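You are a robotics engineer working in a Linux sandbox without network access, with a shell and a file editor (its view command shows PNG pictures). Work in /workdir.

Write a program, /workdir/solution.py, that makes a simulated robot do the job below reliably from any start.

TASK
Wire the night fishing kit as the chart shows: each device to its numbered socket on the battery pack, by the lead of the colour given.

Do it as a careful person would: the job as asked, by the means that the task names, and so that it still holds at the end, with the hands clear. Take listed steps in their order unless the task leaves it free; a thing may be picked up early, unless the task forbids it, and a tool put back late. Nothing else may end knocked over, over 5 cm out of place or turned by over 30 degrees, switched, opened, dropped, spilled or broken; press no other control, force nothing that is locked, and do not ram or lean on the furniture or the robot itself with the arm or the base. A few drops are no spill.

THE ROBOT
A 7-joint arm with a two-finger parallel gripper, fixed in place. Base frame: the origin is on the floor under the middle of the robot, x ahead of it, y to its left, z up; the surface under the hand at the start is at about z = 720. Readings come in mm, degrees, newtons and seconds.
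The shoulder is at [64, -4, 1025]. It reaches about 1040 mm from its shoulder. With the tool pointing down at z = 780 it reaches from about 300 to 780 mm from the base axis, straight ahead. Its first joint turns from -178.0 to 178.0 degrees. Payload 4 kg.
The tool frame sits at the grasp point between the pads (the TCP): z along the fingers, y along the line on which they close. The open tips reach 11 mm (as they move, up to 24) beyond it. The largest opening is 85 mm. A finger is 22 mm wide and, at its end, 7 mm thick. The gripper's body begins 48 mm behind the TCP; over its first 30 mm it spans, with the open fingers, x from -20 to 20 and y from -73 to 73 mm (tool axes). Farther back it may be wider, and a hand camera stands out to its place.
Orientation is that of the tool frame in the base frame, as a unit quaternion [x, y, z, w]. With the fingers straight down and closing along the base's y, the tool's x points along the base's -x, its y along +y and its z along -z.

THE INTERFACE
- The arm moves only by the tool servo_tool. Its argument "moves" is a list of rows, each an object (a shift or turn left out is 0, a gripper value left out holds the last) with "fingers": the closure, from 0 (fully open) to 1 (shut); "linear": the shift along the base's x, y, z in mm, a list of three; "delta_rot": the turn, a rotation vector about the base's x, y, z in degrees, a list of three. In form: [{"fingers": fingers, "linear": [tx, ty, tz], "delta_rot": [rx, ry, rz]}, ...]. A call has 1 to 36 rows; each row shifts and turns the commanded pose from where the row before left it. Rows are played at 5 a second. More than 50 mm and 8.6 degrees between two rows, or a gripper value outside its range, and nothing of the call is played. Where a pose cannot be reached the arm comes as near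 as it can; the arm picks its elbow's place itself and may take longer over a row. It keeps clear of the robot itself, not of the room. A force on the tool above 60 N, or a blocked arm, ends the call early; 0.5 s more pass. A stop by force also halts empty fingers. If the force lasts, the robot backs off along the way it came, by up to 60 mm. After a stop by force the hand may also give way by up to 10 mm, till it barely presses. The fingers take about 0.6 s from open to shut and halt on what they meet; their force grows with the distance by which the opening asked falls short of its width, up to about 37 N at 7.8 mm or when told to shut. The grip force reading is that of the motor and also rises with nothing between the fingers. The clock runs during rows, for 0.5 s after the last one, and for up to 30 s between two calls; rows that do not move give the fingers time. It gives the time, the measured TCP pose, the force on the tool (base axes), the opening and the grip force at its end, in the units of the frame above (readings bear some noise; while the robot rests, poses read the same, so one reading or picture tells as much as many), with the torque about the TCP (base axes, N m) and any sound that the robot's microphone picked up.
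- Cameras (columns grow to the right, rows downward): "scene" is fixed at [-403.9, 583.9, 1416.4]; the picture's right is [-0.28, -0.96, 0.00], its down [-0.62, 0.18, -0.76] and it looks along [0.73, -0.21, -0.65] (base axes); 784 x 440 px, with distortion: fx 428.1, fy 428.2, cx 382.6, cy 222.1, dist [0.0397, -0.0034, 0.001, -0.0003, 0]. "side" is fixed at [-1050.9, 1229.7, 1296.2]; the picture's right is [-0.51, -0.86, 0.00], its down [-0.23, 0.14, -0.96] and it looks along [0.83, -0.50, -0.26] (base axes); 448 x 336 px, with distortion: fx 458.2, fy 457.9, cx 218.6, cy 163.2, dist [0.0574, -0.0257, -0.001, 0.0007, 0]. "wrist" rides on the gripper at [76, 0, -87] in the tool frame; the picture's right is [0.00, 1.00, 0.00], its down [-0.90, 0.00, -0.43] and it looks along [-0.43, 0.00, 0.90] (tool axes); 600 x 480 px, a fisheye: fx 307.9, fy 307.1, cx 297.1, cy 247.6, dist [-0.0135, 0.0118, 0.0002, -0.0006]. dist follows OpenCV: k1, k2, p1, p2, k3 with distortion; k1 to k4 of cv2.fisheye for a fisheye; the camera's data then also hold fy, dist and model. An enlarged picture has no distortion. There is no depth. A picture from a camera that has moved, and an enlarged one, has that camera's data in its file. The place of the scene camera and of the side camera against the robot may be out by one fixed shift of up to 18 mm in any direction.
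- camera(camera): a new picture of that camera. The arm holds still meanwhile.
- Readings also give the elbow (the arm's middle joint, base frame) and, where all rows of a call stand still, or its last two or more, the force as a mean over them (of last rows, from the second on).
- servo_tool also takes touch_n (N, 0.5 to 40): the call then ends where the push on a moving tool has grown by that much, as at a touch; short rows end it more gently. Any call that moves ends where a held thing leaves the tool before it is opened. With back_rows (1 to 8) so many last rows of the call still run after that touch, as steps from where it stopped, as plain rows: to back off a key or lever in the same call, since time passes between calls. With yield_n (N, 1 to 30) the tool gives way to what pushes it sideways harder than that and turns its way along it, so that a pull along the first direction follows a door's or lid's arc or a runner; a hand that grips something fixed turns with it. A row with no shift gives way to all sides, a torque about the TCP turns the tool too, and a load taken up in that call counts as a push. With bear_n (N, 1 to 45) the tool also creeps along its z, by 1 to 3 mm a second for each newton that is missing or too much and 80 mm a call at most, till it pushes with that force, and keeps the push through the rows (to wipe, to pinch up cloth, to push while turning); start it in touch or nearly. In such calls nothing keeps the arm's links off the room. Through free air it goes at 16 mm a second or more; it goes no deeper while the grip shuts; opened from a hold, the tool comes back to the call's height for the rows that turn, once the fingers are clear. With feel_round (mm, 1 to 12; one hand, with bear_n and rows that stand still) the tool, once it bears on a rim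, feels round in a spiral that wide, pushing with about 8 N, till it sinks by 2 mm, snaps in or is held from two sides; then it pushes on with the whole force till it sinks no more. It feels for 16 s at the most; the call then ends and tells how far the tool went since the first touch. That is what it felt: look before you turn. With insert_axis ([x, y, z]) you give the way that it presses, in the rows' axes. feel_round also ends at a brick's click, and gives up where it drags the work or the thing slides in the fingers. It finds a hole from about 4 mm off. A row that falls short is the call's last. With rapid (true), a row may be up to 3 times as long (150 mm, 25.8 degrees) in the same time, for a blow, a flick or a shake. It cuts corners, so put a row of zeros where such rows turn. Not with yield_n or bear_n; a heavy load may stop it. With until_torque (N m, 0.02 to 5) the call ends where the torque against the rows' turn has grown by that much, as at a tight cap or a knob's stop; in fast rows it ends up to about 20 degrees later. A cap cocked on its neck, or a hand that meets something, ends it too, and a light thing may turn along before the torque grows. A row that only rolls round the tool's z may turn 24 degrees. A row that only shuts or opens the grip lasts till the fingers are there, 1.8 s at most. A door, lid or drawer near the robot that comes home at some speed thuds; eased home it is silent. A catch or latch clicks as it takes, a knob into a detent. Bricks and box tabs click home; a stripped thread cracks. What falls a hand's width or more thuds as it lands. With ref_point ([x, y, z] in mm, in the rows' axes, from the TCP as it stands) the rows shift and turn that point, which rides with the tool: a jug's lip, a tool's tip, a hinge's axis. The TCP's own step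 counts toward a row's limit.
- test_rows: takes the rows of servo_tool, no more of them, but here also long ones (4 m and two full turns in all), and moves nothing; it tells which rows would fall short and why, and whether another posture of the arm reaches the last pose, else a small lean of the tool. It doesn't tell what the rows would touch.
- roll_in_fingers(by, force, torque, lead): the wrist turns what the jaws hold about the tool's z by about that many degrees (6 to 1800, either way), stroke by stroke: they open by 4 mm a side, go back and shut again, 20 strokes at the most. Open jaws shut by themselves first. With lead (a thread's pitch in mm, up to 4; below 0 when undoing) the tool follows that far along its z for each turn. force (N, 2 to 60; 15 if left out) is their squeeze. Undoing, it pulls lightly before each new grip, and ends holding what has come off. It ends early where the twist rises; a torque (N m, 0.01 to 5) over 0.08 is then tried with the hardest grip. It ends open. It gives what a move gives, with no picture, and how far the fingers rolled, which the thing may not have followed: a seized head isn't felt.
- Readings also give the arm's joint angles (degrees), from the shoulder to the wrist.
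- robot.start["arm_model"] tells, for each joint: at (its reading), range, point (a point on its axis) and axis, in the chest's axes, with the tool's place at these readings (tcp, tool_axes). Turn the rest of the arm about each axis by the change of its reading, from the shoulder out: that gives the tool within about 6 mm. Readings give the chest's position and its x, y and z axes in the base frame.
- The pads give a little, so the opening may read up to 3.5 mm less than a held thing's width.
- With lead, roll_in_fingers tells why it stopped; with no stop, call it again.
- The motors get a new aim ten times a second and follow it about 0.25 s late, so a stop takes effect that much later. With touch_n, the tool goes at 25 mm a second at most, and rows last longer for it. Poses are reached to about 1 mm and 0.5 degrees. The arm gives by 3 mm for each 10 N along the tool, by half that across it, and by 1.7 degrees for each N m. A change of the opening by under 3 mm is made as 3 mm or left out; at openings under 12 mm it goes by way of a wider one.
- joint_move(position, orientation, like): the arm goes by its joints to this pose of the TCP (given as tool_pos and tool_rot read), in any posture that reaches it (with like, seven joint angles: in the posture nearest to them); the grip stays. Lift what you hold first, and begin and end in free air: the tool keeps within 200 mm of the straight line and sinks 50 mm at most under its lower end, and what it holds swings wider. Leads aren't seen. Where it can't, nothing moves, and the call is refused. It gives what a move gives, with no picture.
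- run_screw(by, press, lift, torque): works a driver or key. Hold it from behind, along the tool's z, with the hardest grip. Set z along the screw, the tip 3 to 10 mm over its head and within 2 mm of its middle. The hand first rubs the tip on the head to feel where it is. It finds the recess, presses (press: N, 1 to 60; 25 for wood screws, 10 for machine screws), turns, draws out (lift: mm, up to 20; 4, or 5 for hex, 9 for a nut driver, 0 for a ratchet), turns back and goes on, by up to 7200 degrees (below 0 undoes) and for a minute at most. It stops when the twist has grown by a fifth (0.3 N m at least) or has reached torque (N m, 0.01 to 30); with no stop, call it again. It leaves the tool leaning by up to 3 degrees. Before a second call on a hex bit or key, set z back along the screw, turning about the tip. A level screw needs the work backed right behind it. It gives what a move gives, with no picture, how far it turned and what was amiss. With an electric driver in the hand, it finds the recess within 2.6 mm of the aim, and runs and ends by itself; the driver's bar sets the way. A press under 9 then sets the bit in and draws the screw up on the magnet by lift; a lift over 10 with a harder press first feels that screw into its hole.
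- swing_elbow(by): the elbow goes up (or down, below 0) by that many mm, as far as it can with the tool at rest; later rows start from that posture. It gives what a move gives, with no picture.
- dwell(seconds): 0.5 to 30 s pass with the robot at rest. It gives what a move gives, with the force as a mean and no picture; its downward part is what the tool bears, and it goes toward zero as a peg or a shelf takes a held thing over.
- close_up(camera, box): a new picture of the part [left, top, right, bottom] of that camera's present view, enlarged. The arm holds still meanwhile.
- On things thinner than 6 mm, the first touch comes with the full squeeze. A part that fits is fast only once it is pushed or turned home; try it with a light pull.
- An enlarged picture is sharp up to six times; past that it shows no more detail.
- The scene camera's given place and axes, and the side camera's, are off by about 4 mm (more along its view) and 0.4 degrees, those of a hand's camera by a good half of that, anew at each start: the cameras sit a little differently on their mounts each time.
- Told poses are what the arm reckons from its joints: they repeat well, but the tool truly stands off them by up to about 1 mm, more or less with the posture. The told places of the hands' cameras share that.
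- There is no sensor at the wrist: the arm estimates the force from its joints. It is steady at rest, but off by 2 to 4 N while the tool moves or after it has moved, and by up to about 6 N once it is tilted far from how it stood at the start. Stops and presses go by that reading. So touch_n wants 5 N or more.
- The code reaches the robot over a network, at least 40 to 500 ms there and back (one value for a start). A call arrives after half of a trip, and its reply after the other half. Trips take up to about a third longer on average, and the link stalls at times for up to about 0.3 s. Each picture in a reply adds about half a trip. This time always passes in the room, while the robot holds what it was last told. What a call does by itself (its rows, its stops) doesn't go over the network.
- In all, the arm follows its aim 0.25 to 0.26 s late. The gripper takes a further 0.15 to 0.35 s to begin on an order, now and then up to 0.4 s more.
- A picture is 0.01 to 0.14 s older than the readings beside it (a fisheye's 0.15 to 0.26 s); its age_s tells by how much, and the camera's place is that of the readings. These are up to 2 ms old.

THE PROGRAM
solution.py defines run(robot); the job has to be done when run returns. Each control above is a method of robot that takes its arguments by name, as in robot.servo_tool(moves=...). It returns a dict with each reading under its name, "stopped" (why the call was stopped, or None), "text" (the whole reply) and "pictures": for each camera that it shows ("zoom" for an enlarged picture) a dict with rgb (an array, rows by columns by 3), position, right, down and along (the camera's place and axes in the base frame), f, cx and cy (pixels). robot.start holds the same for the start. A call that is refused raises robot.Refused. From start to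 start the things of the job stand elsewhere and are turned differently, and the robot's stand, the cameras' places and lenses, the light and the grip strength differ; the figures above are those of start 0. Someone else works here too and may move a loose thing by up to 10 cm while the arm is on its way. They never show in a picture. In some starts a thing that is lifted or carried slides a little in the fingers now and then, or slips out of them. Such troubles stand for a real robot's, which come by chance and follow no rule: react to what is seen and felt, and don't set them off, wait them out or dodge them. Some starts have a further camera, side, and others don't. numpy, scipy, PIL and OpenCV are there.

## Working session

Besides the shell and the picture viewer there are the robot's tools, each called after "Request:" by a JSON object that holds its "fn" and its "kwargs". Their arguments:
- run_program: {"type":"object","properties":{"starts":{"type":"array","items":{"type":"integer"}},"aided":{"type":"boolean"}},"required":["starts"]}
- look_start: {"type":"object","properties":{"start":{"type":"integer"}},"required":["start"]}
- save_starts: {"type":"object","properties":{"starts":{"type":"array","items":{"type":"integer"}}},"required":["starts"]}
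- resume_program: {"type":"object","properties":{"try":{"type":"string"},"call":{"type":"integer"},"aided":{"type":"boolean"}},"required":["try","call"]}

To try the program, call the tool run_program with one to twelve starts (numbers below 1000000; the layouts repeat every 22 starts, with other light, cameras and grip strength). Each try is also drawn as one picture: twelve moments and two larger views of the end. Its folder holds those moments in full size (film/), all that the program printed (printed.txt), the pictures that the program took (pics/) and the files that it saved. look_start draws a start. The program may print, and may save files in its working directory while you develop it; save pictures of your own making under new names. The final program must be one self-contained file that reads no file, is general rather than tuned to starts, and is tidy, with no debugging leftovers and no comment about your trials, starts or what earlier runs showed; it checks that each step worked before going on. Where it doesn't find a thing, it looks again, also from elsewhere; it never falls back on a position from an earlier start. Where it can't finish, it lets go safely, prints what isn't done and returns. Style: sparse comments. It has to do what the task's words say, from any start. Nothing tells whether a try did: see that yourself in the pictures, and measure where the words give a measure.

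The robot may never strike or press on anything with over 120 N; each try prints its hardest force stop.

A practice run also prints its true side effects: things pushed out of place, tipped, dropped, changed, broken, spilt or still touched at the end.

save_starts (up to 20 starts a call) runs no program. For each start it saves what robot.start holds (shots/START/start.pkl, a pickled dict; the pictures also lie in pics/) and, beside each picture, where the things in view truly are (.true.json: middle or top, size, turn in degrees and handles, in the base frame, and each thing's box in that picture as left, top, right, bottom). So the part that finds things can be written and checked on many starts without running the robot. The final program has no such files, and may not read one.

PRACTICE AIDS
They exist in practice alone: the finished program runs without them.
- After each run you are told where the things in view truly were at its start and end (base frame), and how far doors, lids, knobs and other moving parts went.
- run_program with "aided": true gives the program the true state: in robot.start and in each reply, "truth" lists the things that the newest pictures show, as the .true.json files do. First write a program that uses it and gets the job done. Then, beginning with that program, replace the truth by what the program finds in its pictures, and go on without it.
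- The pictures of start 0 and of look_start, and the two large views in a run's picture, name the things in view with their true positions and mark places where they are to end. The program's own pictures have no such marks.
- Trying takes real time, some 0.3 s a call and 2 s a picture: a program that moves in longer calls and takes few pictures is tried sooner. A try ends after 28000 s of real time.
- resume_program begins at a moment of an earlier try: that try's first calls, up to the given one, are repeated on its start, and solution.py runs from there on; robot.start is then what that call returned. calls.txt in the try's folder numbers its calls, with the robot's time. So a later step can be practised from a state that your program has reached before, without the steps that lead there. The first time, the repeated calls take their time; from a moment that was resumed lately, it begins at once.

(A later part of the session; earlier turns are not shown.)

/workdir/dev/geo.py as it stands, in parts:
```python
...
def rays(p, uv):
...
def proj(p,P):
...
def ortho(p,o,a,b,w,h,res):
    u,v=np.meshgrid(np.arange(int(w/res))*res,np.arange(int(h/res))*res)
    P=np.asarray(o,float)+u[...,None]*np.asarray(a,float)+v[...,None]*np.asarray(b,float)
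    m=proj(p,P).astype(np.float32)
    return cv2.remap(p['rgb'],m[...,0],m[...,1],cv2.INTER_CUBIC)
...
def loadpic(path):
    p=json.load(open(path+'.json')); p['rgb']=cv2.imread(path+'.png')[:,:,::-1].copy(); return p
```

View /workdir/v/a.png

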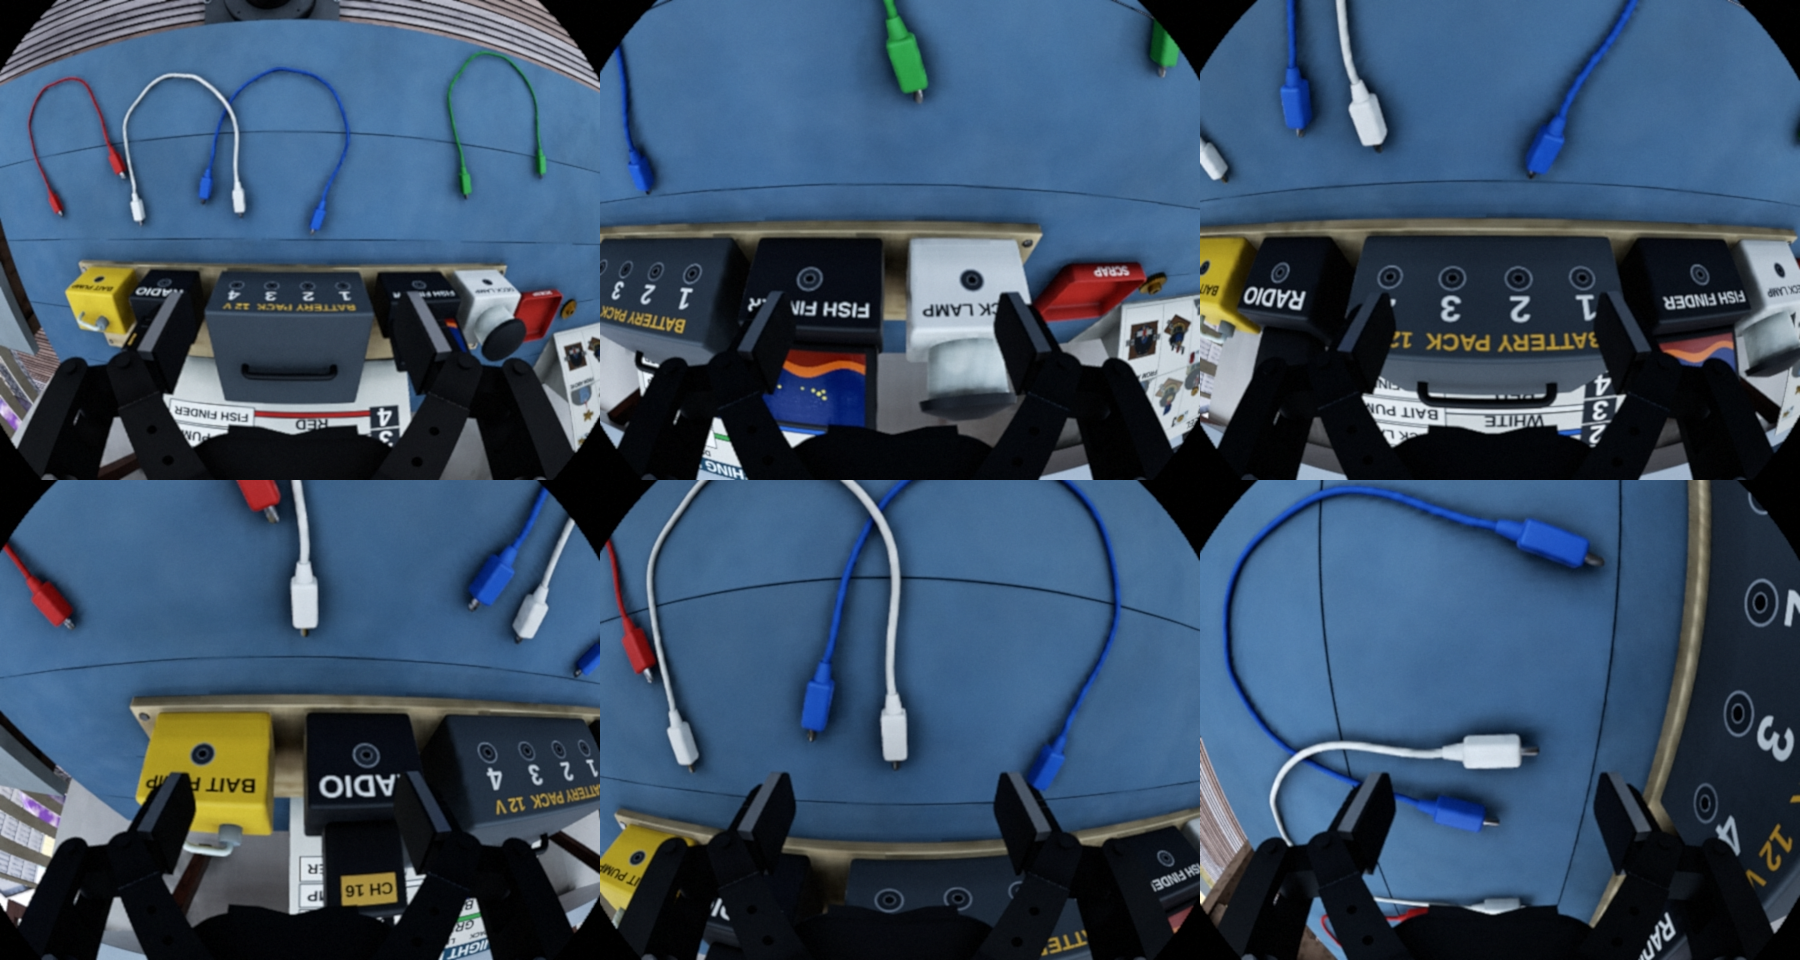

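View /workdir/v/b.png

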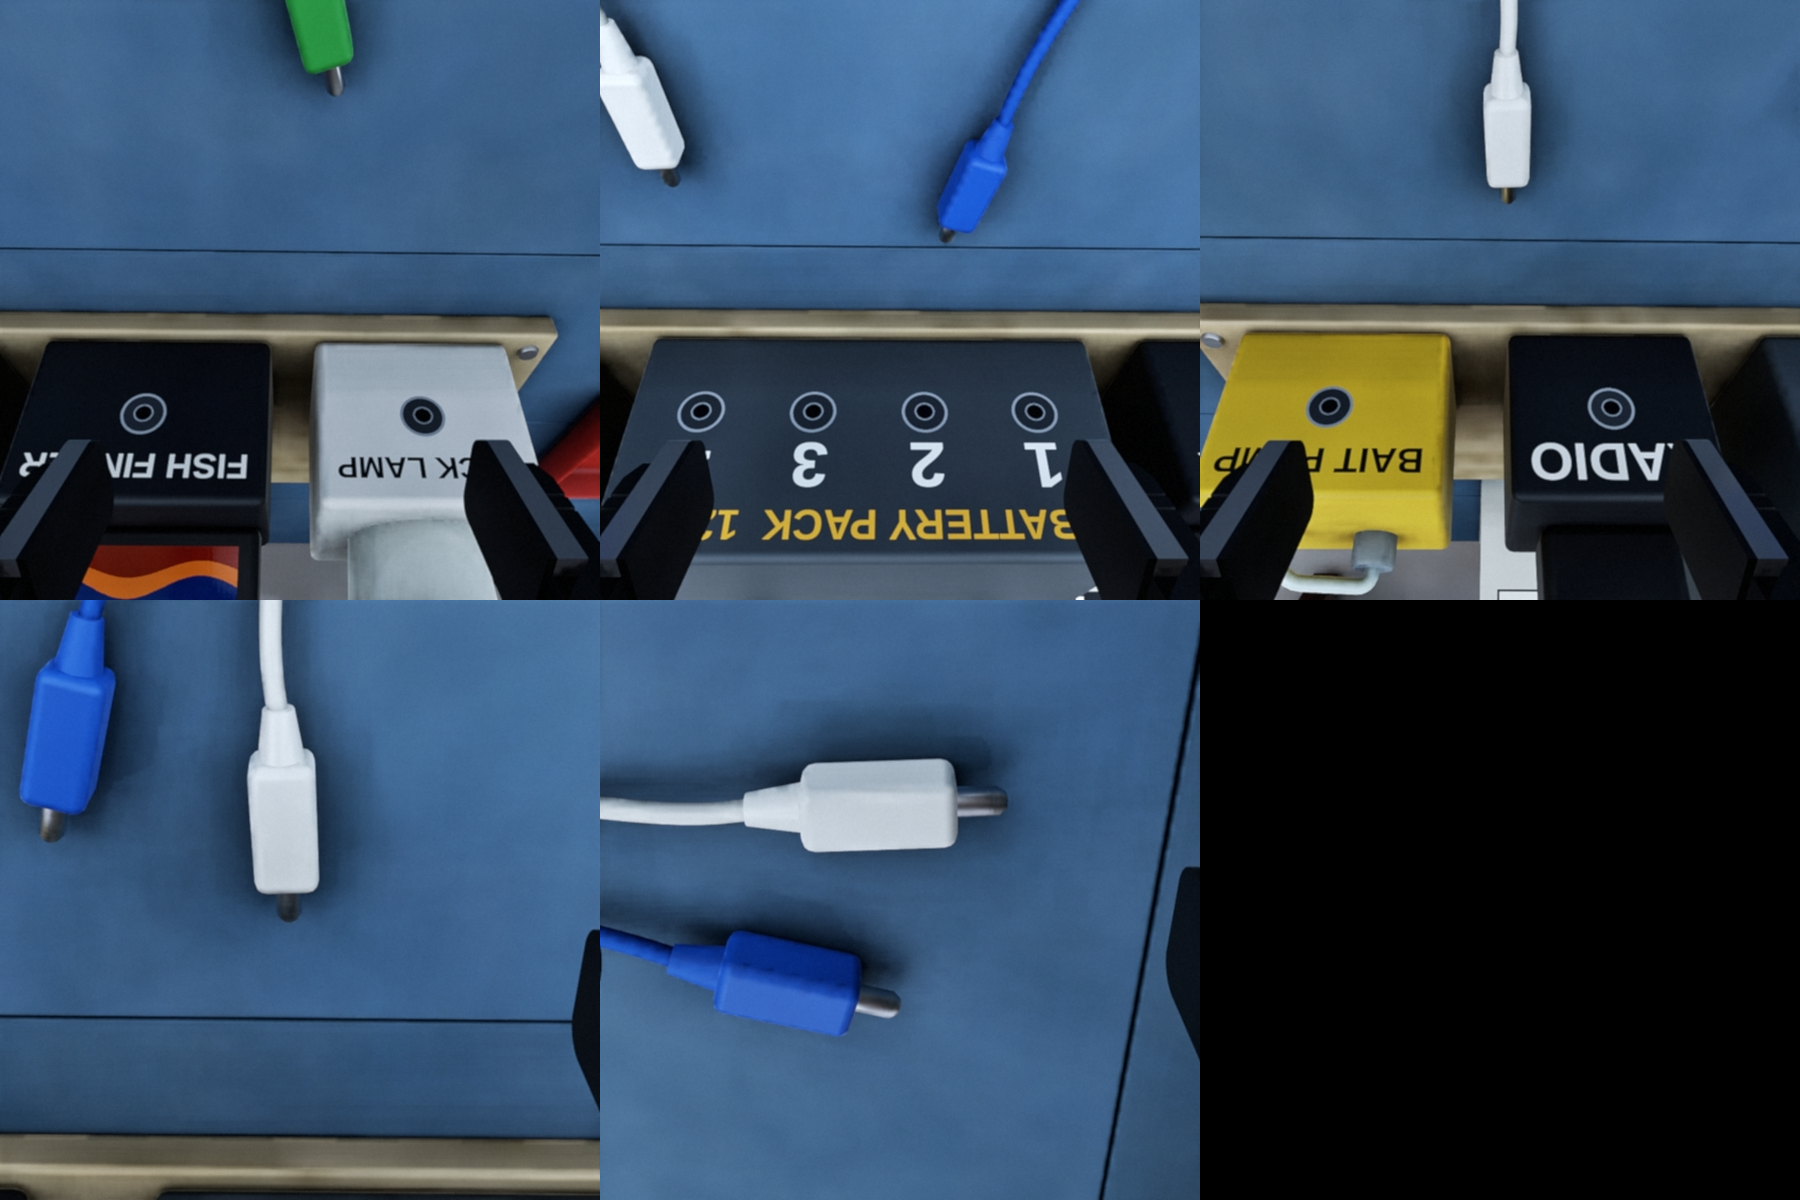

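```bash
cd /workdir; cat > dev/t1.py <<'E'
import sys; sys.path.insert(0,'dev')
from geo import *
np.set_printoptions(precision=1,suppress=True)
d='runs/003_start0/pics/'
P={k:loadpic(d+k) for k in ['002_wrist','004_wrist','005_zoom','008_wrist','009_zoom','011_wrist','012_zoom','014_wrist','015_zoom','018_wrist','019_zoom']}
def tri(obs):
    A=np.zeros((3,3));b=np.zeros(3)
    for k,uv in obs:
        r=rays(P[k],[uv])[0];M=np.eye(3)-np.outer(r,r);A+=M;b+=M@np.array(P[k]['position'])
    x=np.linalg.solve(A,b)
    return x,[np.round(proj(P[k],x)-uv,1) for k,uv in obs]
S={'lamp':[('005_zoom',(423,415)),('002_wrist',(489,282))],
'fish':[('005_zoom',(143,413)),('002_wrist',(409,282)),('008_wrist',(485,273))],
'1':[('009_zoom',(434,411)),('004_wrist',(92,273)),('002_wrist',(341,284))],
'2':[('009_zoom',(324,411)),('004_wrist',(55,271)),('002_wrist',(306,285))],
'3':[('009_zoom',(213,411)),('011_wrist',(527,270)),('002_wrist',(271,285))],
'4':[('009_zoom',(101,411)),('011_wrist',(487,272)),('002_wrist',(237,284))],
'radio':[('012_zoom',(411,408)),('008_wrist',(81,272)),('002_wrist',(165,279))],
'pump':[('012_zoom',(129,406)),('002_wrist',(100,278))]}
X={}
for k,o in S.items():
    X[k],e=tri(o); print(k,X[k],e)
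X=np.array(list(X.values())); c=X[2:6].mean(0); u=np.linalg.svd(X-X.mean(0))[2][0]; u*=np.sign(u[0]); n=np.array([-u[1],u[0],0]); print(c,u*100,np.degrees(np.arctan2(u[1],u[0])))
print(np.c_[(X-c)@u,(X-c)@n,X[:,2]])
a=ortho(P['019_zoom'],[358,382,726.5]-np.array([.743,-.669,0])*20-np.array([.669,.743,0])*40,[.669,.743,0],[.743,-.669,0],80,40,.1)
b=ortho(P['015_zoom'],[358,382,726.5]-np.array([.743,-.669,0])*20-np.array([.669,.743,0])*40,[.669,.743,0],[.743,-.669,0],80,40,.1)
im=np.vstack([a,b])
for x in range(0,800,50): im[::4,x]=255,255,0
for y in range(0,800,50): im[y,::4]=255,255,0
f=ortho(P['009_zoom'],c-u*80+[0,0,60],u,[0,0,-1],160,100,.2)
for x in range(0,800,50): f[::4,x]=255,255,0
for y in range(0,500,50): f[y,::4]=255,255,0
f=np.vstack([f,f[:300]*0])
cv2.imwrite('v/a.png',np.hstack([im,f])[:,:,::-1])
E
python3 dev/t1.py
```

```text
lamp [181.8 689.8 771.2] [array([0.8, 0.7]), array([-0.3, -0.2])]
fish [272.7 612.9 761.7] [array([-11.3,  -8.8]), array([2.7, 4.8]), array([ 1.5, -3.4])]
1 [336.4 540.2 768. ] [array([ 1.2, -3.1]), array([-2. , -1.6]), array([0.7, 2.2])]
2 [367.7 509.6 768.4] [array([ 1., -2.]), array([-1.3, -1.2]), array([0.4, 1.6])]
3 [398.1 477.7 768.8] [array([ 0.3, -2.7]), array([0.6, 0.4]), array([-0.4,  0.6])]
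4 [429.4 447.4 768.4] [array([ 1.6, -3.2]), array([ 1.3, -0.2]), array([-1.2,  1.1])]
radio [497.9 377.9 767.9] [array([ 5.4, -3.8]), array([-1.7, -2.4]), array([-0.8,  2.7])]
pump [577.4 300.8 766.9] [array([ 4. , -3.5]), array([-1.1,  0.6])]
[382.9 493.7 768.4] [ 70.8 -70.7  -0.1] -44.9572013251778
[[-280.8   -3.3  771.2]
 [-162.1    6.5  761.7]
 [ -65.7    0.   768. ]
 [ -21.9    0.5  768.4]
 [  22.1   -0.6  768.8]
 [  65.6    0.1  768.4]
 [ 163.3   -0.7  767.9]
 [ 274.     0.9  766.9]]
```

View /workdir/v/a.png

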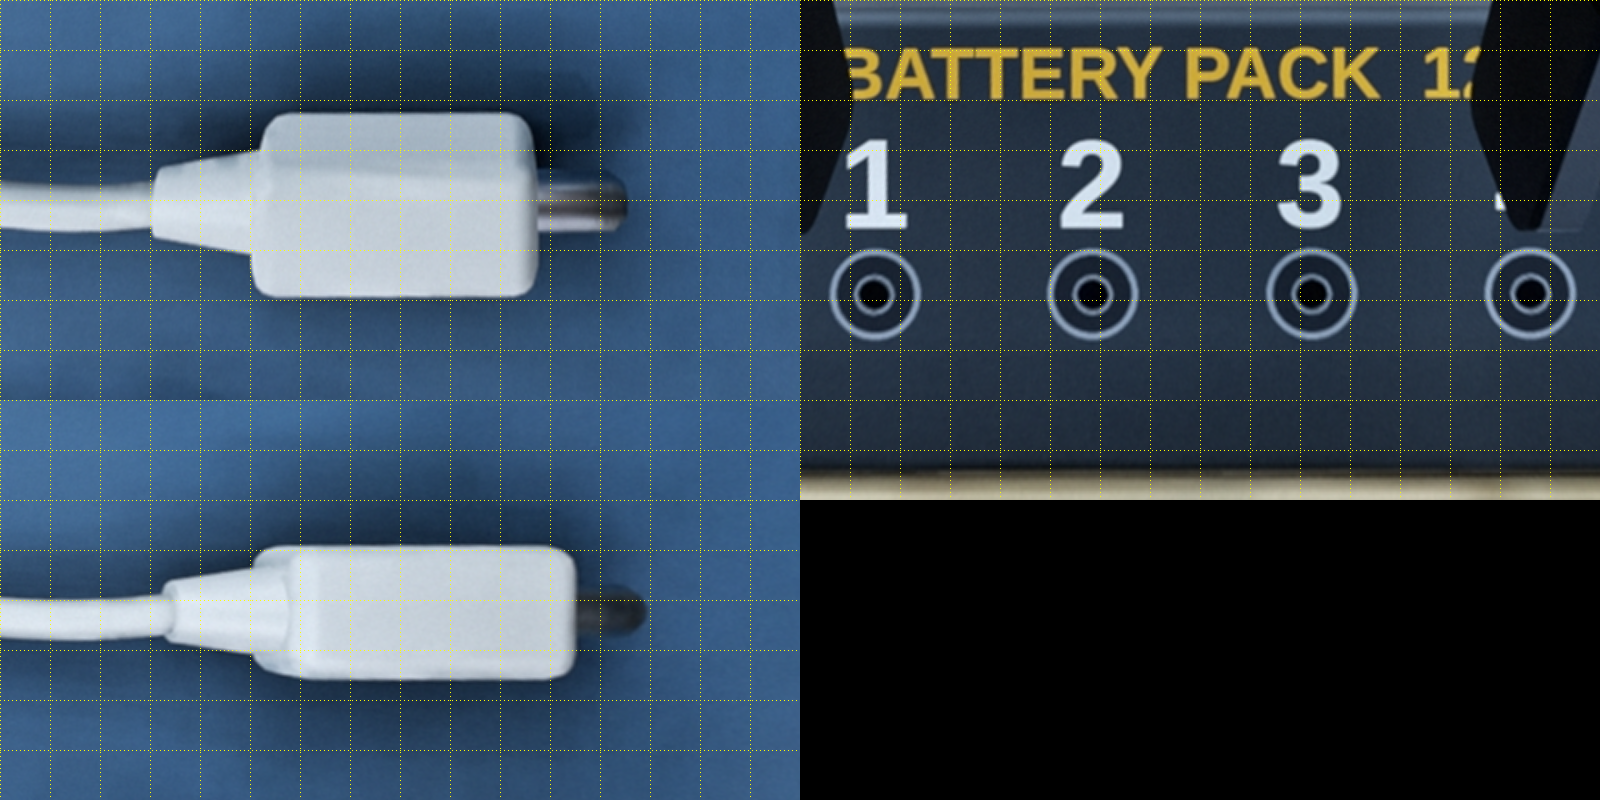

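```bash
cd /workdir; cat > solution.py <<'E'
import numpy as np
from scipy.spatial.transform import Rotation as Rot
Z=np.array([0,0,1.])
def frame(n,tilt):
    t=np.radians(tilt); z=-Z*np.cos(t)+n*np.sin(t); x=-n*np.cos(t)-Z*np.sin(t)
    return Rot.from_matrix(np.c_[x,np.cross(z,x),z])
def run(robot):
    st={'r':robot.start}
    def show(tag,r):
        st['r']=r
        print(tag,' | '.join(l for l in r['text'].split('\n') if not l.startswith(('chest','elbow','joints allow'))), r['stopped'])
    def go(p,R,f=None,still=2,**k2):
        r=st['r']; p0=np.array(r['tool_pos']); R0=Rot.from_quat(r['tool_rot'])
        d=np.array(p)-p0; w=(R*R0.inv()).as_rotvec(degrees=True)
        k=int(max(np.linalg.norm(d)/25,np.linalg.norm(w)/7))+1
        rows=[dict(linear=list(d/k),delta_rot=list(w/k)) for _ in range(k)]+[dict(linear=[0,0,0]) for _ in range(still)]
        if f is not None:
            for x in rows: x['fingers']=f
        show('go %s'%np.round(p,1),robot.servo_tool(moves=rows,**k2))
    def grip(f): show('grip',robot.servo_tool(moves=[dict(fingers=f),dict(fingers=f)]))
    n=np.array([.707,.707,0]); u=np.array([.707,-.707,0]); c=np.array([382.9,493.7,768.4])
    T=15
    def pick(p,yaw):
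        a=np.array([np.cos(np.radians(yaw)),np.sin(np.radians(yaw)),0]); R=frame(a,T); z=R.apply(Z)
        q=np.array(p)-3*a-z*15
        go(q+Z*60,R,.65,still=0); show('still',robot.servo_tool(moves=[dict(linear=[0,0,0])]*3))
        robot.camera(camera='wrist')
        go(q,R); robot.camera(camera='wrist'); grip(1); robot.camera(camera='wrist')
        go(q+Z*60,R); robot.close_up(camera='wrist',box=[200,260,400,460])
    def put(s):
        R=frame(n,T); z=R.apply(Z); q=s-n*(14+3)-z*15
        go(q-n*60+Z*20,R); robot.camera(camera='wrist'); robot.camera(camera='scene')
        go(q-n*16,R); robot.close_up(camera='wrist',box=[200,260,400,460])
        show('ins',robot.servo_tool(moves=[dict(linear=[0,0,0])]*5,bear_n=25,feel_round=5,insert_axis=list(n)))
        robot.close_up(camera='wrist',box=[200,260,400,460])
        grip(.7); robot.close_up(camera='wrist',box=[200,260,400,460])
        go(q-z*70,R); robot.camera(camera='wrist'); robot.camera(camera='scene')
    go(np.array([306,468,880]),frame(n,0))
    pick([306,468,726.5],29)
    put(c-u*274)
    go(c-n*150+Z*200,frame(n,0)); r=robot.camera(camera='wrist'); print(r['truth'])
    pick_=[t for t in r['truth'] if t['name']=='white plug']
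    p=max(pick_,key=lambda t:t['centre'][0])
    pick(p['centre'],p['yaw']+90)
    put(c+u*22)
    go(c-n*150+Z*200,frame(n,0)); r=robot.camera(camera='wrist'); print(r['truth'])
E
```

```text
(no output)
```

Request:
{"fn": "run_program", "kwargs": {"starts": [0], "aided": true}}

```text
start 0: the program ran to its end; ended at 71 s after 47 calls; force stops 0; side effects: none; picture: runs/004_start0/film.png
truly, at the start (base frame, mm): blue lead middle [246.0, 354.0, 723.0]; blue plug middle [306.0, 468.0, 726.0], turned -61.0 degrees; blue plug middle [375.0, 339.0, 726.0], turned -60.0 degrees; red lead middle [456.0, 95.0, 723.0]; red plug middle [436.0, 222.0, 726.0], turned -25.0 degrees; red plug middle [567.0, 162.0, 726.0], turned -25.0 degrees; green lead middle [14.0, 506.0, 723.0]; green plug middle [-1.0, 634.0, 726.0], turned -28.0 degrees; green plug middle [127.0, 568.0, 726.0], turned -27.0 degrees; white lead middle [342.0, 254.0, 724.0]; white plug middle [358.0, 382.0, 726.0], turned -42.0 degrees; white plug middle [467.0, 286.0, 726.0], turned -42.0 degrees
truly, at the end (base frame, mm): blue lead middle [193.0, 488.0, 727.0]; blue plug middle [178.0, 666.0, 734.0], turned -24.0 degrees; blue plug middle [336.0, 359.0, 726.0], turned -126.0 degrees; red lead middle [456.0, 95.0, 723.0]; red plug middle [436.0, 222.0, 726.0], turned -25.0 degrees; red plug middle [567.0, 162.0, 726.0], turned -25.0 degrees; green lead middle [14.0, 506.0, 723.0]; green plug middle [-1.0, 634.0, 726.0], turned -28.0 degrees; green plug middle [127.0, 568.0, 726.0], turned -27.0 degrees; white lead middle [286.0, 375.0, 737.0]; white plug middle [324.0, 418.0, 727.0], turned -80.0 degrees; white plug middle [387.0, 469.0, 770.0], turned -45.0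 degrees
nt angles: [41.0, 48.1, -25.6, 90.7, 34.2, 39.0, 142.2] None
go [370.9 450.6 850.5] t: 68.5 | tool_pos: [371.1, 451.0, 850.1] | tool_rot: [-0.379, 0.917, 0.048, 0.119] | ft_force: [1.4, -0.2, -0.9] | mean force: [1.27, -0.32, -0.73] | ft_torque: [-0.01, -0.13, 0.13] | width: 26.0 | gripper_force: 0.0 | joint angles: [40.0, 38.7, -26.6, 97.7, 34.7, 36.8, 139.4] None
go [276.8 387.6 968.4] t: 71.0 | tool_pos: [276.4, 387.0, 968.7] | tool_rot: [-0.382, 0.924, 0.004, 0.004] | ft_force: [0.1, 0.3, -0.6] | mean force: [-0.19, 0.06, -0.31] | ft_torque: [0.05, -0.1, -0.03] | width: 26.0 | gripper_force: 0.1 | joint angles: [35.2, 26.7, -37.6, 92.9, 17.5, 65.8, 148.0] None
[{'name': 'blue lead', 'centre': [193.0, 488.0, 727.0], 'corners': [[318.0, 372.0, 726.0], [169.0, 646.0, 734.0], [138.0, 576.0, 735.0], [318.0, 372.0, 726.0]], 'top_z': 735.0}, {'name': 'blue plug', 'centre': [178.0, 666.0, 734.0], 'size': [13.0, 13.0, 48.0], 'yaw': -24.0, 'tilt': 91, 'foot_top_z': [726.0, 742.0]}, {'name': 'blue plug', 'centre': [336.0, 359.0, 726.0], 'size': [13.0, 13.0, 48.0], 'yaw': -126.0, 'tilt': 90, 'foot_top_z': [720.0, 733.0]}, {'name': 'red lead', 'centre': [456.0, 95.0, 723.0], 'corners': [[493.0, 38.0, 722.0], [558.0, 142.0, 726.0], [427.0, 203.0, 726.0], [388.0, 91.0, 722.0]], 'top_z': 726.0}, {'name': 'red plug', 'centre': [436.0, 222.0, 726.0], 'size': [13.0, 13.0, 48.0], 'yaw': -25.0, 'tilt': 90, 'foot_top_z': [720.0, 733.0]}, {'name': 'red plug', 'centre': [567.0, 162.0, 726.0], 'size': [13.0, 13.0, 48.0], 'yaw': -25.0, 'tilt': 90, 'foot_top_z': [720.0, 733.0]}, {'name': 'green lead', 'centre': [14.0, 506.0, 723.0], 'corners': [[56.0, 453.0, 722.0], [117.0, 548.0, 726.0], [-11.0, 615.0, 726.0], [-47.0, 493.0, 722.0]], 'top_z': 726.0}, {'name': 'green plug', 'centre':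 [-1.0, 634.0, 726.0], 'size': [13.0, 13.0, 48.0], 'yaw': -28.0, 'tilt': 90, 'foot_top_z': [720.0, 733.0]}, {'name': 'green plug', 'centre': [127.0, 568.0, 726.0], 'size': [13.0, 13.0, 48.0], 'yaw': -27.0, 'tilt': 90, 'foot_top_z': [720.0, 733.0]}, {'name': 'white lead', 'centre': [286.0, 375.0, 737.0], 'corners': [[372.0, 454.0, 771.0], [372.0, 454.0, 771.0], [219.0, 378.0, 724.0], [237.0, 324.0, 722.0]], 'top_z': 771.0}, {'name': 'white plug', 'centre': [324.0, 418.0, 727.0], 'size': [13.0, 13.0, 48.0], 'yaw': -80.0, 'tilt': 89, 'foot_top_z': [720.0, 734.0]}, {'name': 'white plug', 'centre': [387.0, 469.0, 770.0], 'size': [13.0, 13.0, 48.0], 'yaw': -45.0, 'tilt': 89, 'foot_top_z': [763.0, 777.0]}]
```

```bash
cd /workdir; cat > dev/mont.py <<'E'
import sys,cv2,glob,numpy as np,os
def mont(fs,out,cols=5,w=380):
    T=[]
    for f in fs:
        im=cv2.imread(f); s=min(w/im.shape[1],w*.8/im.shape[0]); im=cv2.resize(im,None,fx=s,fy=s,interpolation=cv2.INTER_AREA)
        t=np.zeros((int(w*.8)+1,w+1,3),np.uint8); t[:im.shape[0],:im.shape[1]]=im
        cv2.putText(t,os.path.basename(f)[:-4],(4,16),0,.5,(0,255,255),1); T.append(t)
    while len(T)%cols: T.append(T[0]*0)
    cv2.imwrite(out,np.vstack([np.hstack(T[i:i+cols]) for i in range(0,len(T),cols)]))
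if __name__=='__main__':
    mont(sys.argv[4:],sys.argv[1],int(sys.argv[2]),int(sys.argv[3]))
E
cut -c1-420 runs/004_start0/printed.txt | sed 's/tool_rot[^|]*| //; s/joint angles.*\]//' ; python3 dev/mont.py v/a.png 5 380 $(ls runs/004_start0/pics/*.png | tail -n +4)
```

```text
go [306 468 880] t: 3.0 | tool_pos: [306.8, 468.1, 880.2] | ft_force: [0.7, -0.1, 1.3] | mean force: [0.81, 0.09, 0.88] | ft_torque: [-0.01, 0.1, -0.01] | width: 85.2 | gripper_force: 0.0 |  None
go [300.  464.7 801. ] t: 4.8 | tool_pos: [299.6, 464.3, 801.2] | ft_force: [0.3, -0.7, 0.2] | ft_torque: [-0.03, -0.14, 0.14] | width: 29.6 | gripper_force: 0.1 |  None
still t: 6.0 | tool_pos: [299.7, 464.3, 801.2] | ft_force: [0.3, -0.6, 0.1] | mean force: [0.32, -0.66, 0.15] | ft_torque: [-0.03, -0.14, 0.14] | width: 29.6 | gripper_force: 0.1 |  None
go [300.  464.7 741. ] t: 7.7 | tool_pos: [300.6, 464.6, 745.3] | ft_force: [1.0, -2.4, 9.9] | mean force: [0.9, -2.45, 9.6] | ft_torque: [-0.27, 0.23, 0.18] | width: 29.9 | gripper_force: 0.4 |  None
grip t: 9.1 | tool_pos: [300.4, 466.5, 746.1] | ft_force: [-0.2, -1.3, 10.0] | mean force: [0.03, -1.68, 10.3] | ft_torque: [0.0, 0.02, 0.13] | width: 12.8 | gripper_force: 36.6 |  None
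go [300.  464.7 801. ] t: 10.8 | tool_pos: [299.6, 462.7, 795.3] | ft_force: [0.9, 0.0, -1.3] | mean force: [0.69, -0.02, -1.02] | ft_torque: [-0.04, -0.01, 0.19] | width: 12.8 | gripper_force: 36.7 |  None
go [132.  630.2 802.9] t: 13.8 | tool_pos: [131.6, 630.8, 803.8] | ft_force: [1.6, -0.6, 0.0] | mean force: [1.41, -0.59, -0.08] | ft_torque: [0.0, 0.15, 0.09] | width: 12.8 | gripper_force: 36.8 |  None
go [163.1 661.3 782.9] t: 15.3 | tool_pos: [163.5, 660.6, 782.5] | ft_force: [0.2, -0.2, -0.8] | mean force: [0.42, -0.16, -0.8] | ft_torque: [0.06, -0.28, 0.13] | width: 12.8 | gripper_force: 36.8 |  None
ins t: 33.0 | tool_pos: [172.5, 663.2, 779.3] | ft_force: [-4.6, -7.2, 2.6] | mean force: [-4.66, -5.98, -0.3] | ft_torque: [-0.03, -0.03, 0.04] | width: 12.8 | gripper_force: 37.0 |  None
grip t: 34.9 | tool_pos: [172.4, 662.9, 779.4] | ft_force: [0.5, -1.0, 0.4] | mean force: [0.38, -1.18, 0.44] | ft_torque: [0.04, -0.08, 0.06] | width: 26.0 | gripper_force: 0.1 |  None
go [161.6 659.8 850.5] t: 36.5 | tool_pos: [166.5, 662.6, 850.4] | ft_force: [1.7, -1.7, -1.0] | mean force: [1.58, -1.72, -0.69] | ft_torque: [0.24, 0.05, 0.18] | width: 26.0 | gripper_force: 0.1 |  None
go [276.8 387.6 968.4] t: 40.2 | tool_pos: [276.8, 387.3, 968.6] | ft_force: [-0.6, 1.0, -0.3] | mean force: [-0.22, 0.7, -0.33] | ft_torque: [-0.14, -0.08, 0.0] | width: 26.0 | gripper_force: 0.1 |  None
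[{'name': 'blue lead', 'centre': [193.0, 488.0, 727.0], 'corners': [[318.0, 372.0, 726.0], [169.0, 646.0, 735.0], [138.0, 576.0, 735.0], [318.0, 372.0, 726.0]], 'top_z': 735.0}, {'name': 'blue plug', 'centre': [178.0, 666.0, 735.0], 'size': [13.0, 13.0, 48.0], 'yaw': -25.0, 'tilt': 90, 'foot_top_z': [727.0, 742.0]}, {'name': 'blue plug', 'centre': [336.0, 359.0, 726.0], 'size': [13.0, 13.0, 48.0], 'yaw': -126.0, 'til
go [462.1 281.1 800.5] t: 43.1 | tool_pos: [461.8, 280.4, 800.3] | ft_force: [1.0, -0.6, -0.3] | ft_torque: [0.03, -0.04, 0.09] | width: 29.9 | gripper_force: 0.0 |  None
still t: 44.3 | tool_pos: [461.7, 280.4, 800.7] | ft_force: [0.5, -0.1, -0.7] | mean force: [0.56, -0.14, -0.61] | ft_torque: [0.01, -0.1, 0.09] | width: 29.9 | gripper_force: 0.0 |  None
go [462.1 281.1 740.5] t: 45.9 | tool_pos: [461.4, 280.9, 745.4] | ft_force: [-1.6, -3.3, 12.8] | mean force: [-1.92, -3.44, 12.75] | ft_torque: [-0.15, 0.07, 0.05] | width: 29.9 | gripper_force: 0.9 |  None
grip t: 47.5 | tool_pos: [460.3, 283.3, 746.1] | ft_force: [-4.1, -1.1, 14.4] | mean force: [-3.26, -2.08, 13.8] | ft_torque: [-0.01, 0.09, 0.11] | width: 12.8 | gripper_force: 37.0 |  None
go [462.1 281.1 800.5] t: 49.2 | tool_pos: [463.8, 279.3, 794.1] | ft_force: [1.1, -0.5, -0.9] | mean force: [0.86, -0.46, -0.52] | ft_torque: [0.04, 0.13, 0.07] | width: 13.3 | gripper_force: 36.9 |  None
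go [341.3 421.  802.9] t: 51.8 | tool_pos: [341.1, 420.8, 802.9] | ft_force: [2.3, -0.6, -1.6] | mean force: [2.13, 0.05, -1.31] | ft_torque: [0.13, 0.12, 0.28] | width: 13.3 | gripper_force: 36.6 |  None
go [372.4 452.1 782.9] t: 53.4 | tool_pos: [372.4, 451.3, 782.4] | ft_force: [1.2, -1.8, -0.9] | mean force: [1.19, -1.41, -0.7] | ft_torque: [0.17, 0.09, -0.02] | width: 12.8 | gripper_force: 36.7 |  None
ins t: 65.4 | tool_pos: [383.0, 465.7, 791.1] | ft_force: [-0.3, -2.0, -0.8] | mean force: [-5.24, -6.8, 0.17] | ft_torque: [0.21, -0.14, 0.14] | width: 12.8 | gripper_force: 36.9 |  | heard: snap | stopped in row 5: it sank and bears again, or is held from two sid
grip t: 66.8 | tool_pos: [383.0, 465.7, 791.1] | ft_force: [0.7, -1.2, -0.9] | mean force: [0.5, -1.37, -0.92] | ft_torque: [0.19, -0.14, 0.14] | width: 26.0 | gripper_force: 0.1 |  None
go [370.9 450.6 850.5] t: 68.5 | tool_pos: [371.1, 451.0, 850.1] | ft_force: [1.4, -0.2, -0.9] | mean force: [1.27, -0.32, -0.73] | ft_torque: [-0.01, -0.13, 0.13] | width: 26.0 | gripper_force: 0.0 |  None
go [276.8 387.6 968.4] t: 71.0 | tool_pos: [276.4, 387.0, 968.7] | ft_force: [0.1, 0.3, -0.6] | mean force: [-0.19, 0.06, -0.31] | ft_torque: [0.05, -0.1, -0.03] | width: 26.0 | gripper_force: 0.1 |  None
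[{'name': 'blue lead', 'centre': [193.0, 488.0, 727.0], 'corners': [[318.0, 372.0, 726.0], [169.0, 646.0, 734.0], [138.0, 576.0, 735.0], [318.0, 372.0, 726.0]], 'top_z': 735.0}, {'name': 'blue plug', 'centre': [178.0, 666.0, 734.0], 'size': [13.0, 13.0, 48.0], 'yaw': -24.0, 'tilt': 91, 'foot_top_z': [726.0, 742.0]}, {'name': 'blue plug', 'centre': [336.0, 359.0, 726.0], 'size': [13.0, 13.0, 48.0], 'yaw': -126.0, 'til
```

View /workdir/v/a.png

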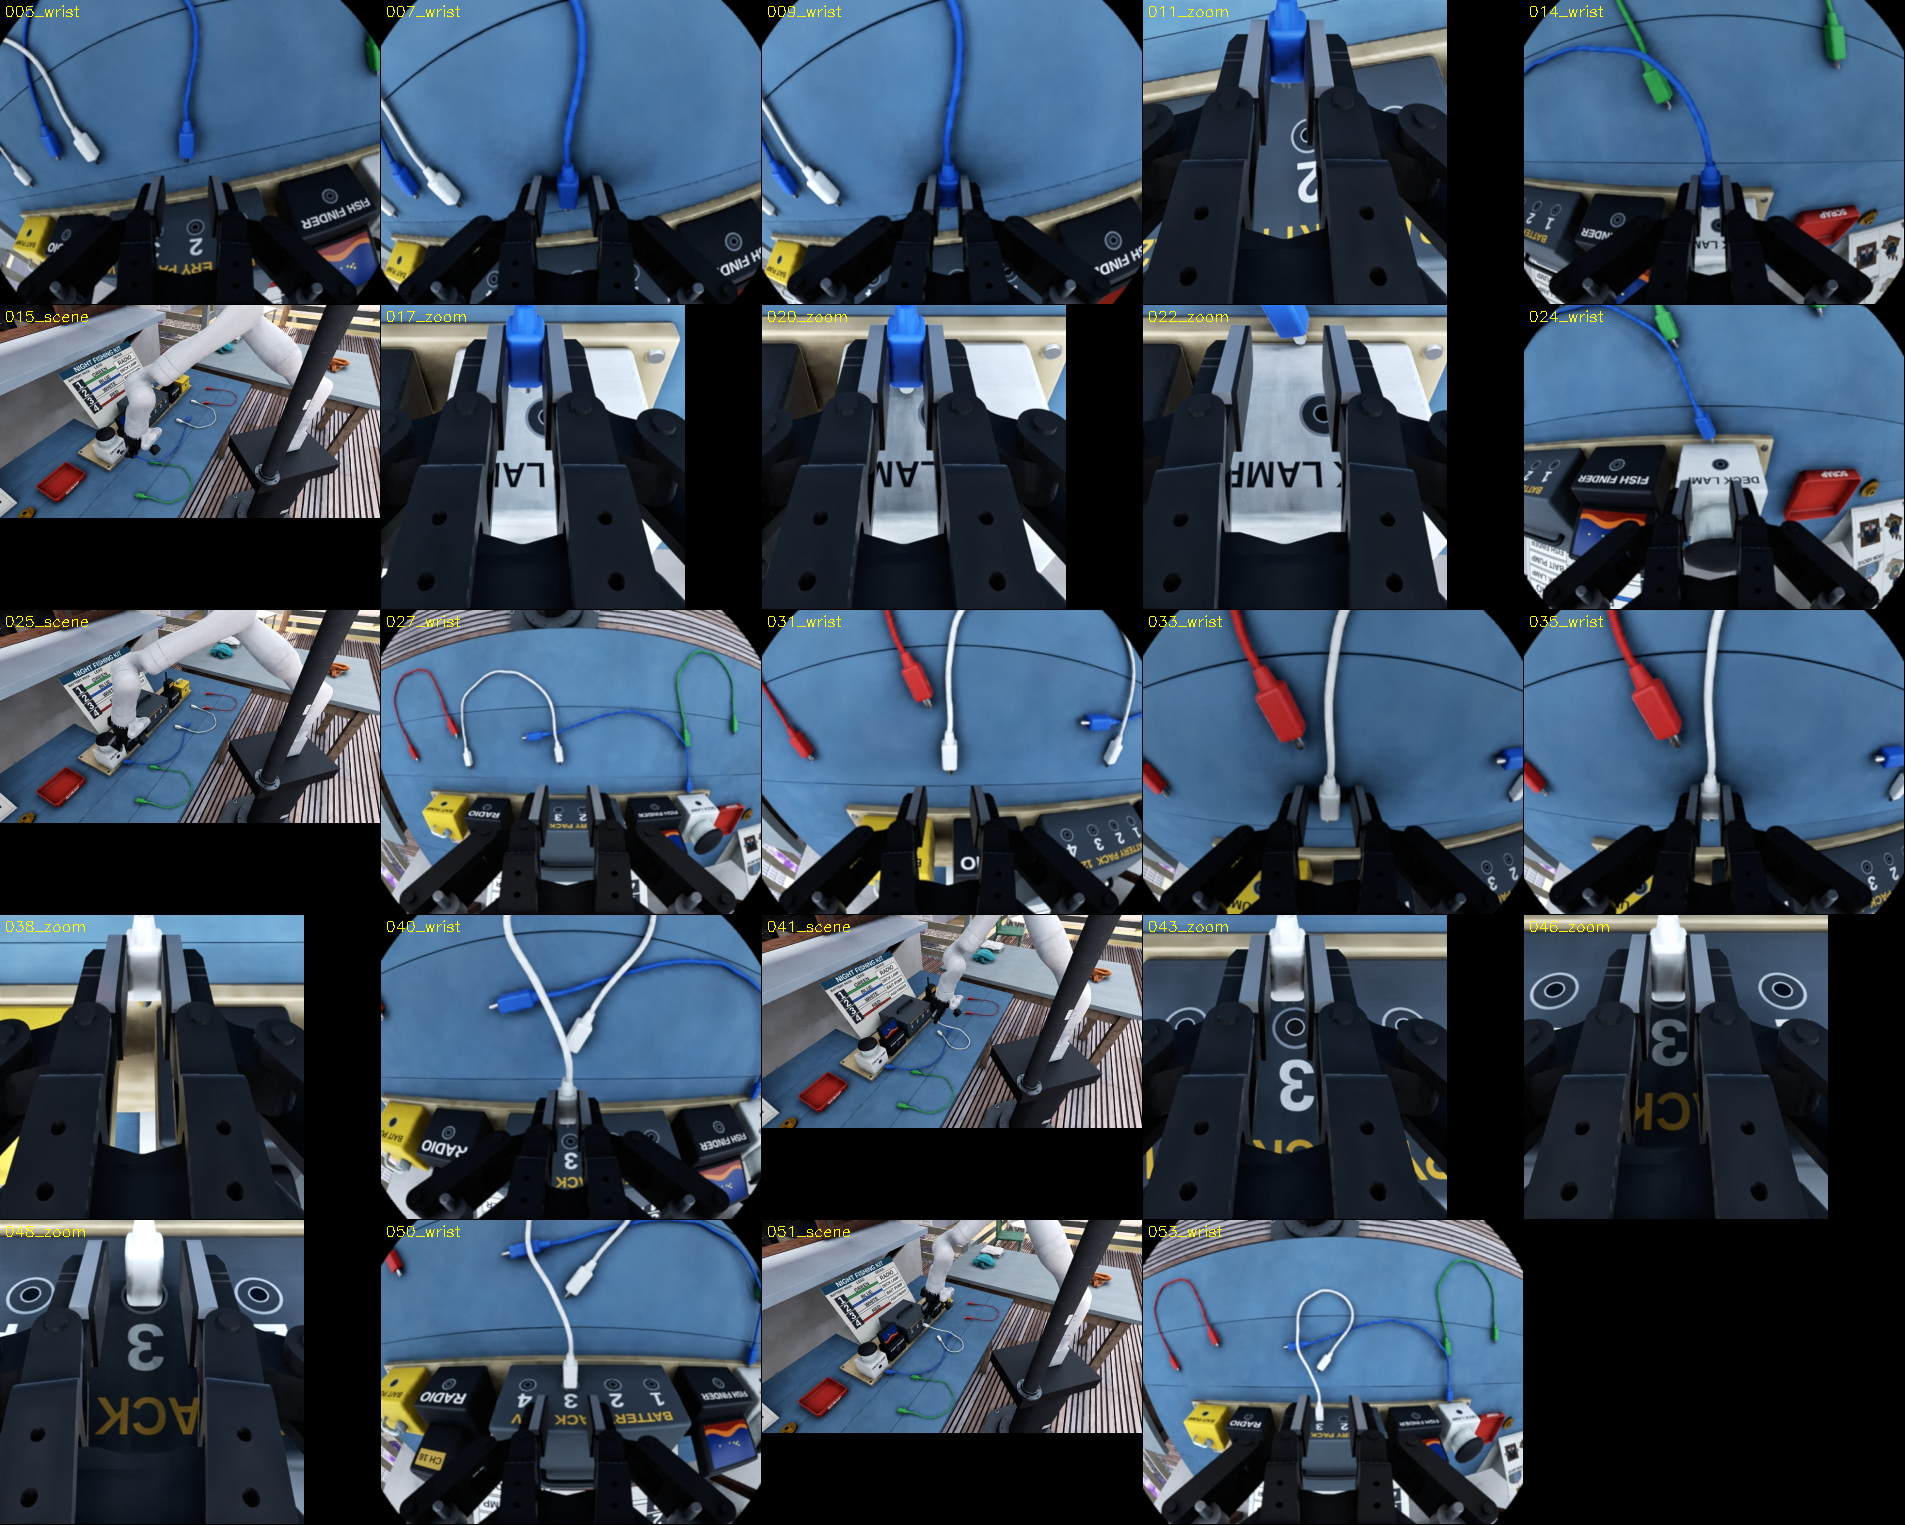

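View /workdir/runs/004_start0/film.png

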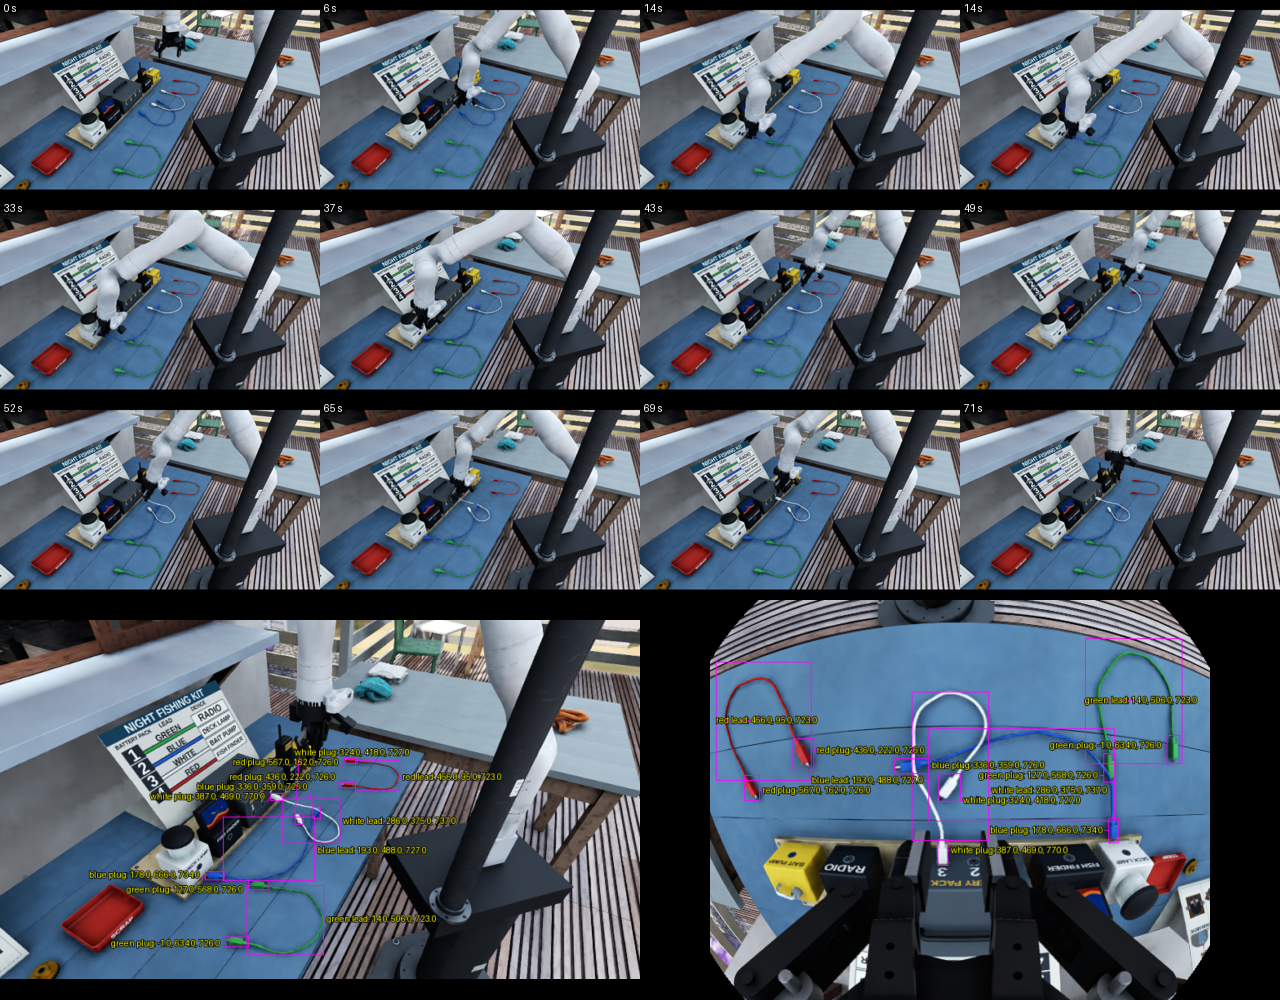

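```bash
cd /workdir; python3 -c "
import cv2,numpy as np
d='runs/004_start0/pics/'
cv2.imwrite('v/a.png',np.hstack([cv2.imread(d+k+'.png')[:400,100:500] for k in ['011_zoom','017_zoom','038_zoom','043_zoom']]))
"; cat runs/004_start0/pics/043_zoom.json; grep '^ins' runs/004_start0/printed.txt
```

```text
{"position": [305.6, 383.5, 846.9], "right": [-0.7076, 0.7068, -0.0003], "down": [0.5373, 0.5383, 0.6493], "along": [0.459, 0.4592, -0.7605], "f": 718.9, "cx": 290.5, "cy": -29.1, "age_s": 0.234}ins t: 33.0 | tool_pos: [172.5, 663.2, 779.3] | tool_rot: [-0.382, 0.915, 0.049, 0.116] | ft_force: [-4.6, -7.2, 2.6] | mean force: [-4.66, -5.98, -0.3] | ft_torque: [-0.03, -0.03, 0.04] | width: 12.8 | gripper_force: 37.0 | joint angles: [82.9, 56.7, -3.1, 67.7, 16.4, 45.4, 130.4] | the tool went since the first touch: [4.0, -3.9, -2.5] None
ins t: 65.4 | tool_pos: [383.0, 465.7, 791.1] | tool_rot: [-0.384, 0.919, 0.034, 0.079] | ft_force: [-0.3, -2.0, -0.8] | mean force: [-5.24, -6.8, 0.17] | ft_torque: [0.21, -0.14, 0.14] | width: 12.8 | gripper_force: 36.9 | joint angles: [41.0, 48.1, -25.6, 90.7, 34.2, 39.0, 142.2] | the tool went since the first touch: [5.9, 9.6, 8.7] | heard: snap | stopped in row 5: it sank and bears again, or is held from two sides; the commanded pose is now the measured one stopped in row 5: it sank and bears again, or is held from two sides; the commanded pose is now the measured one
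```

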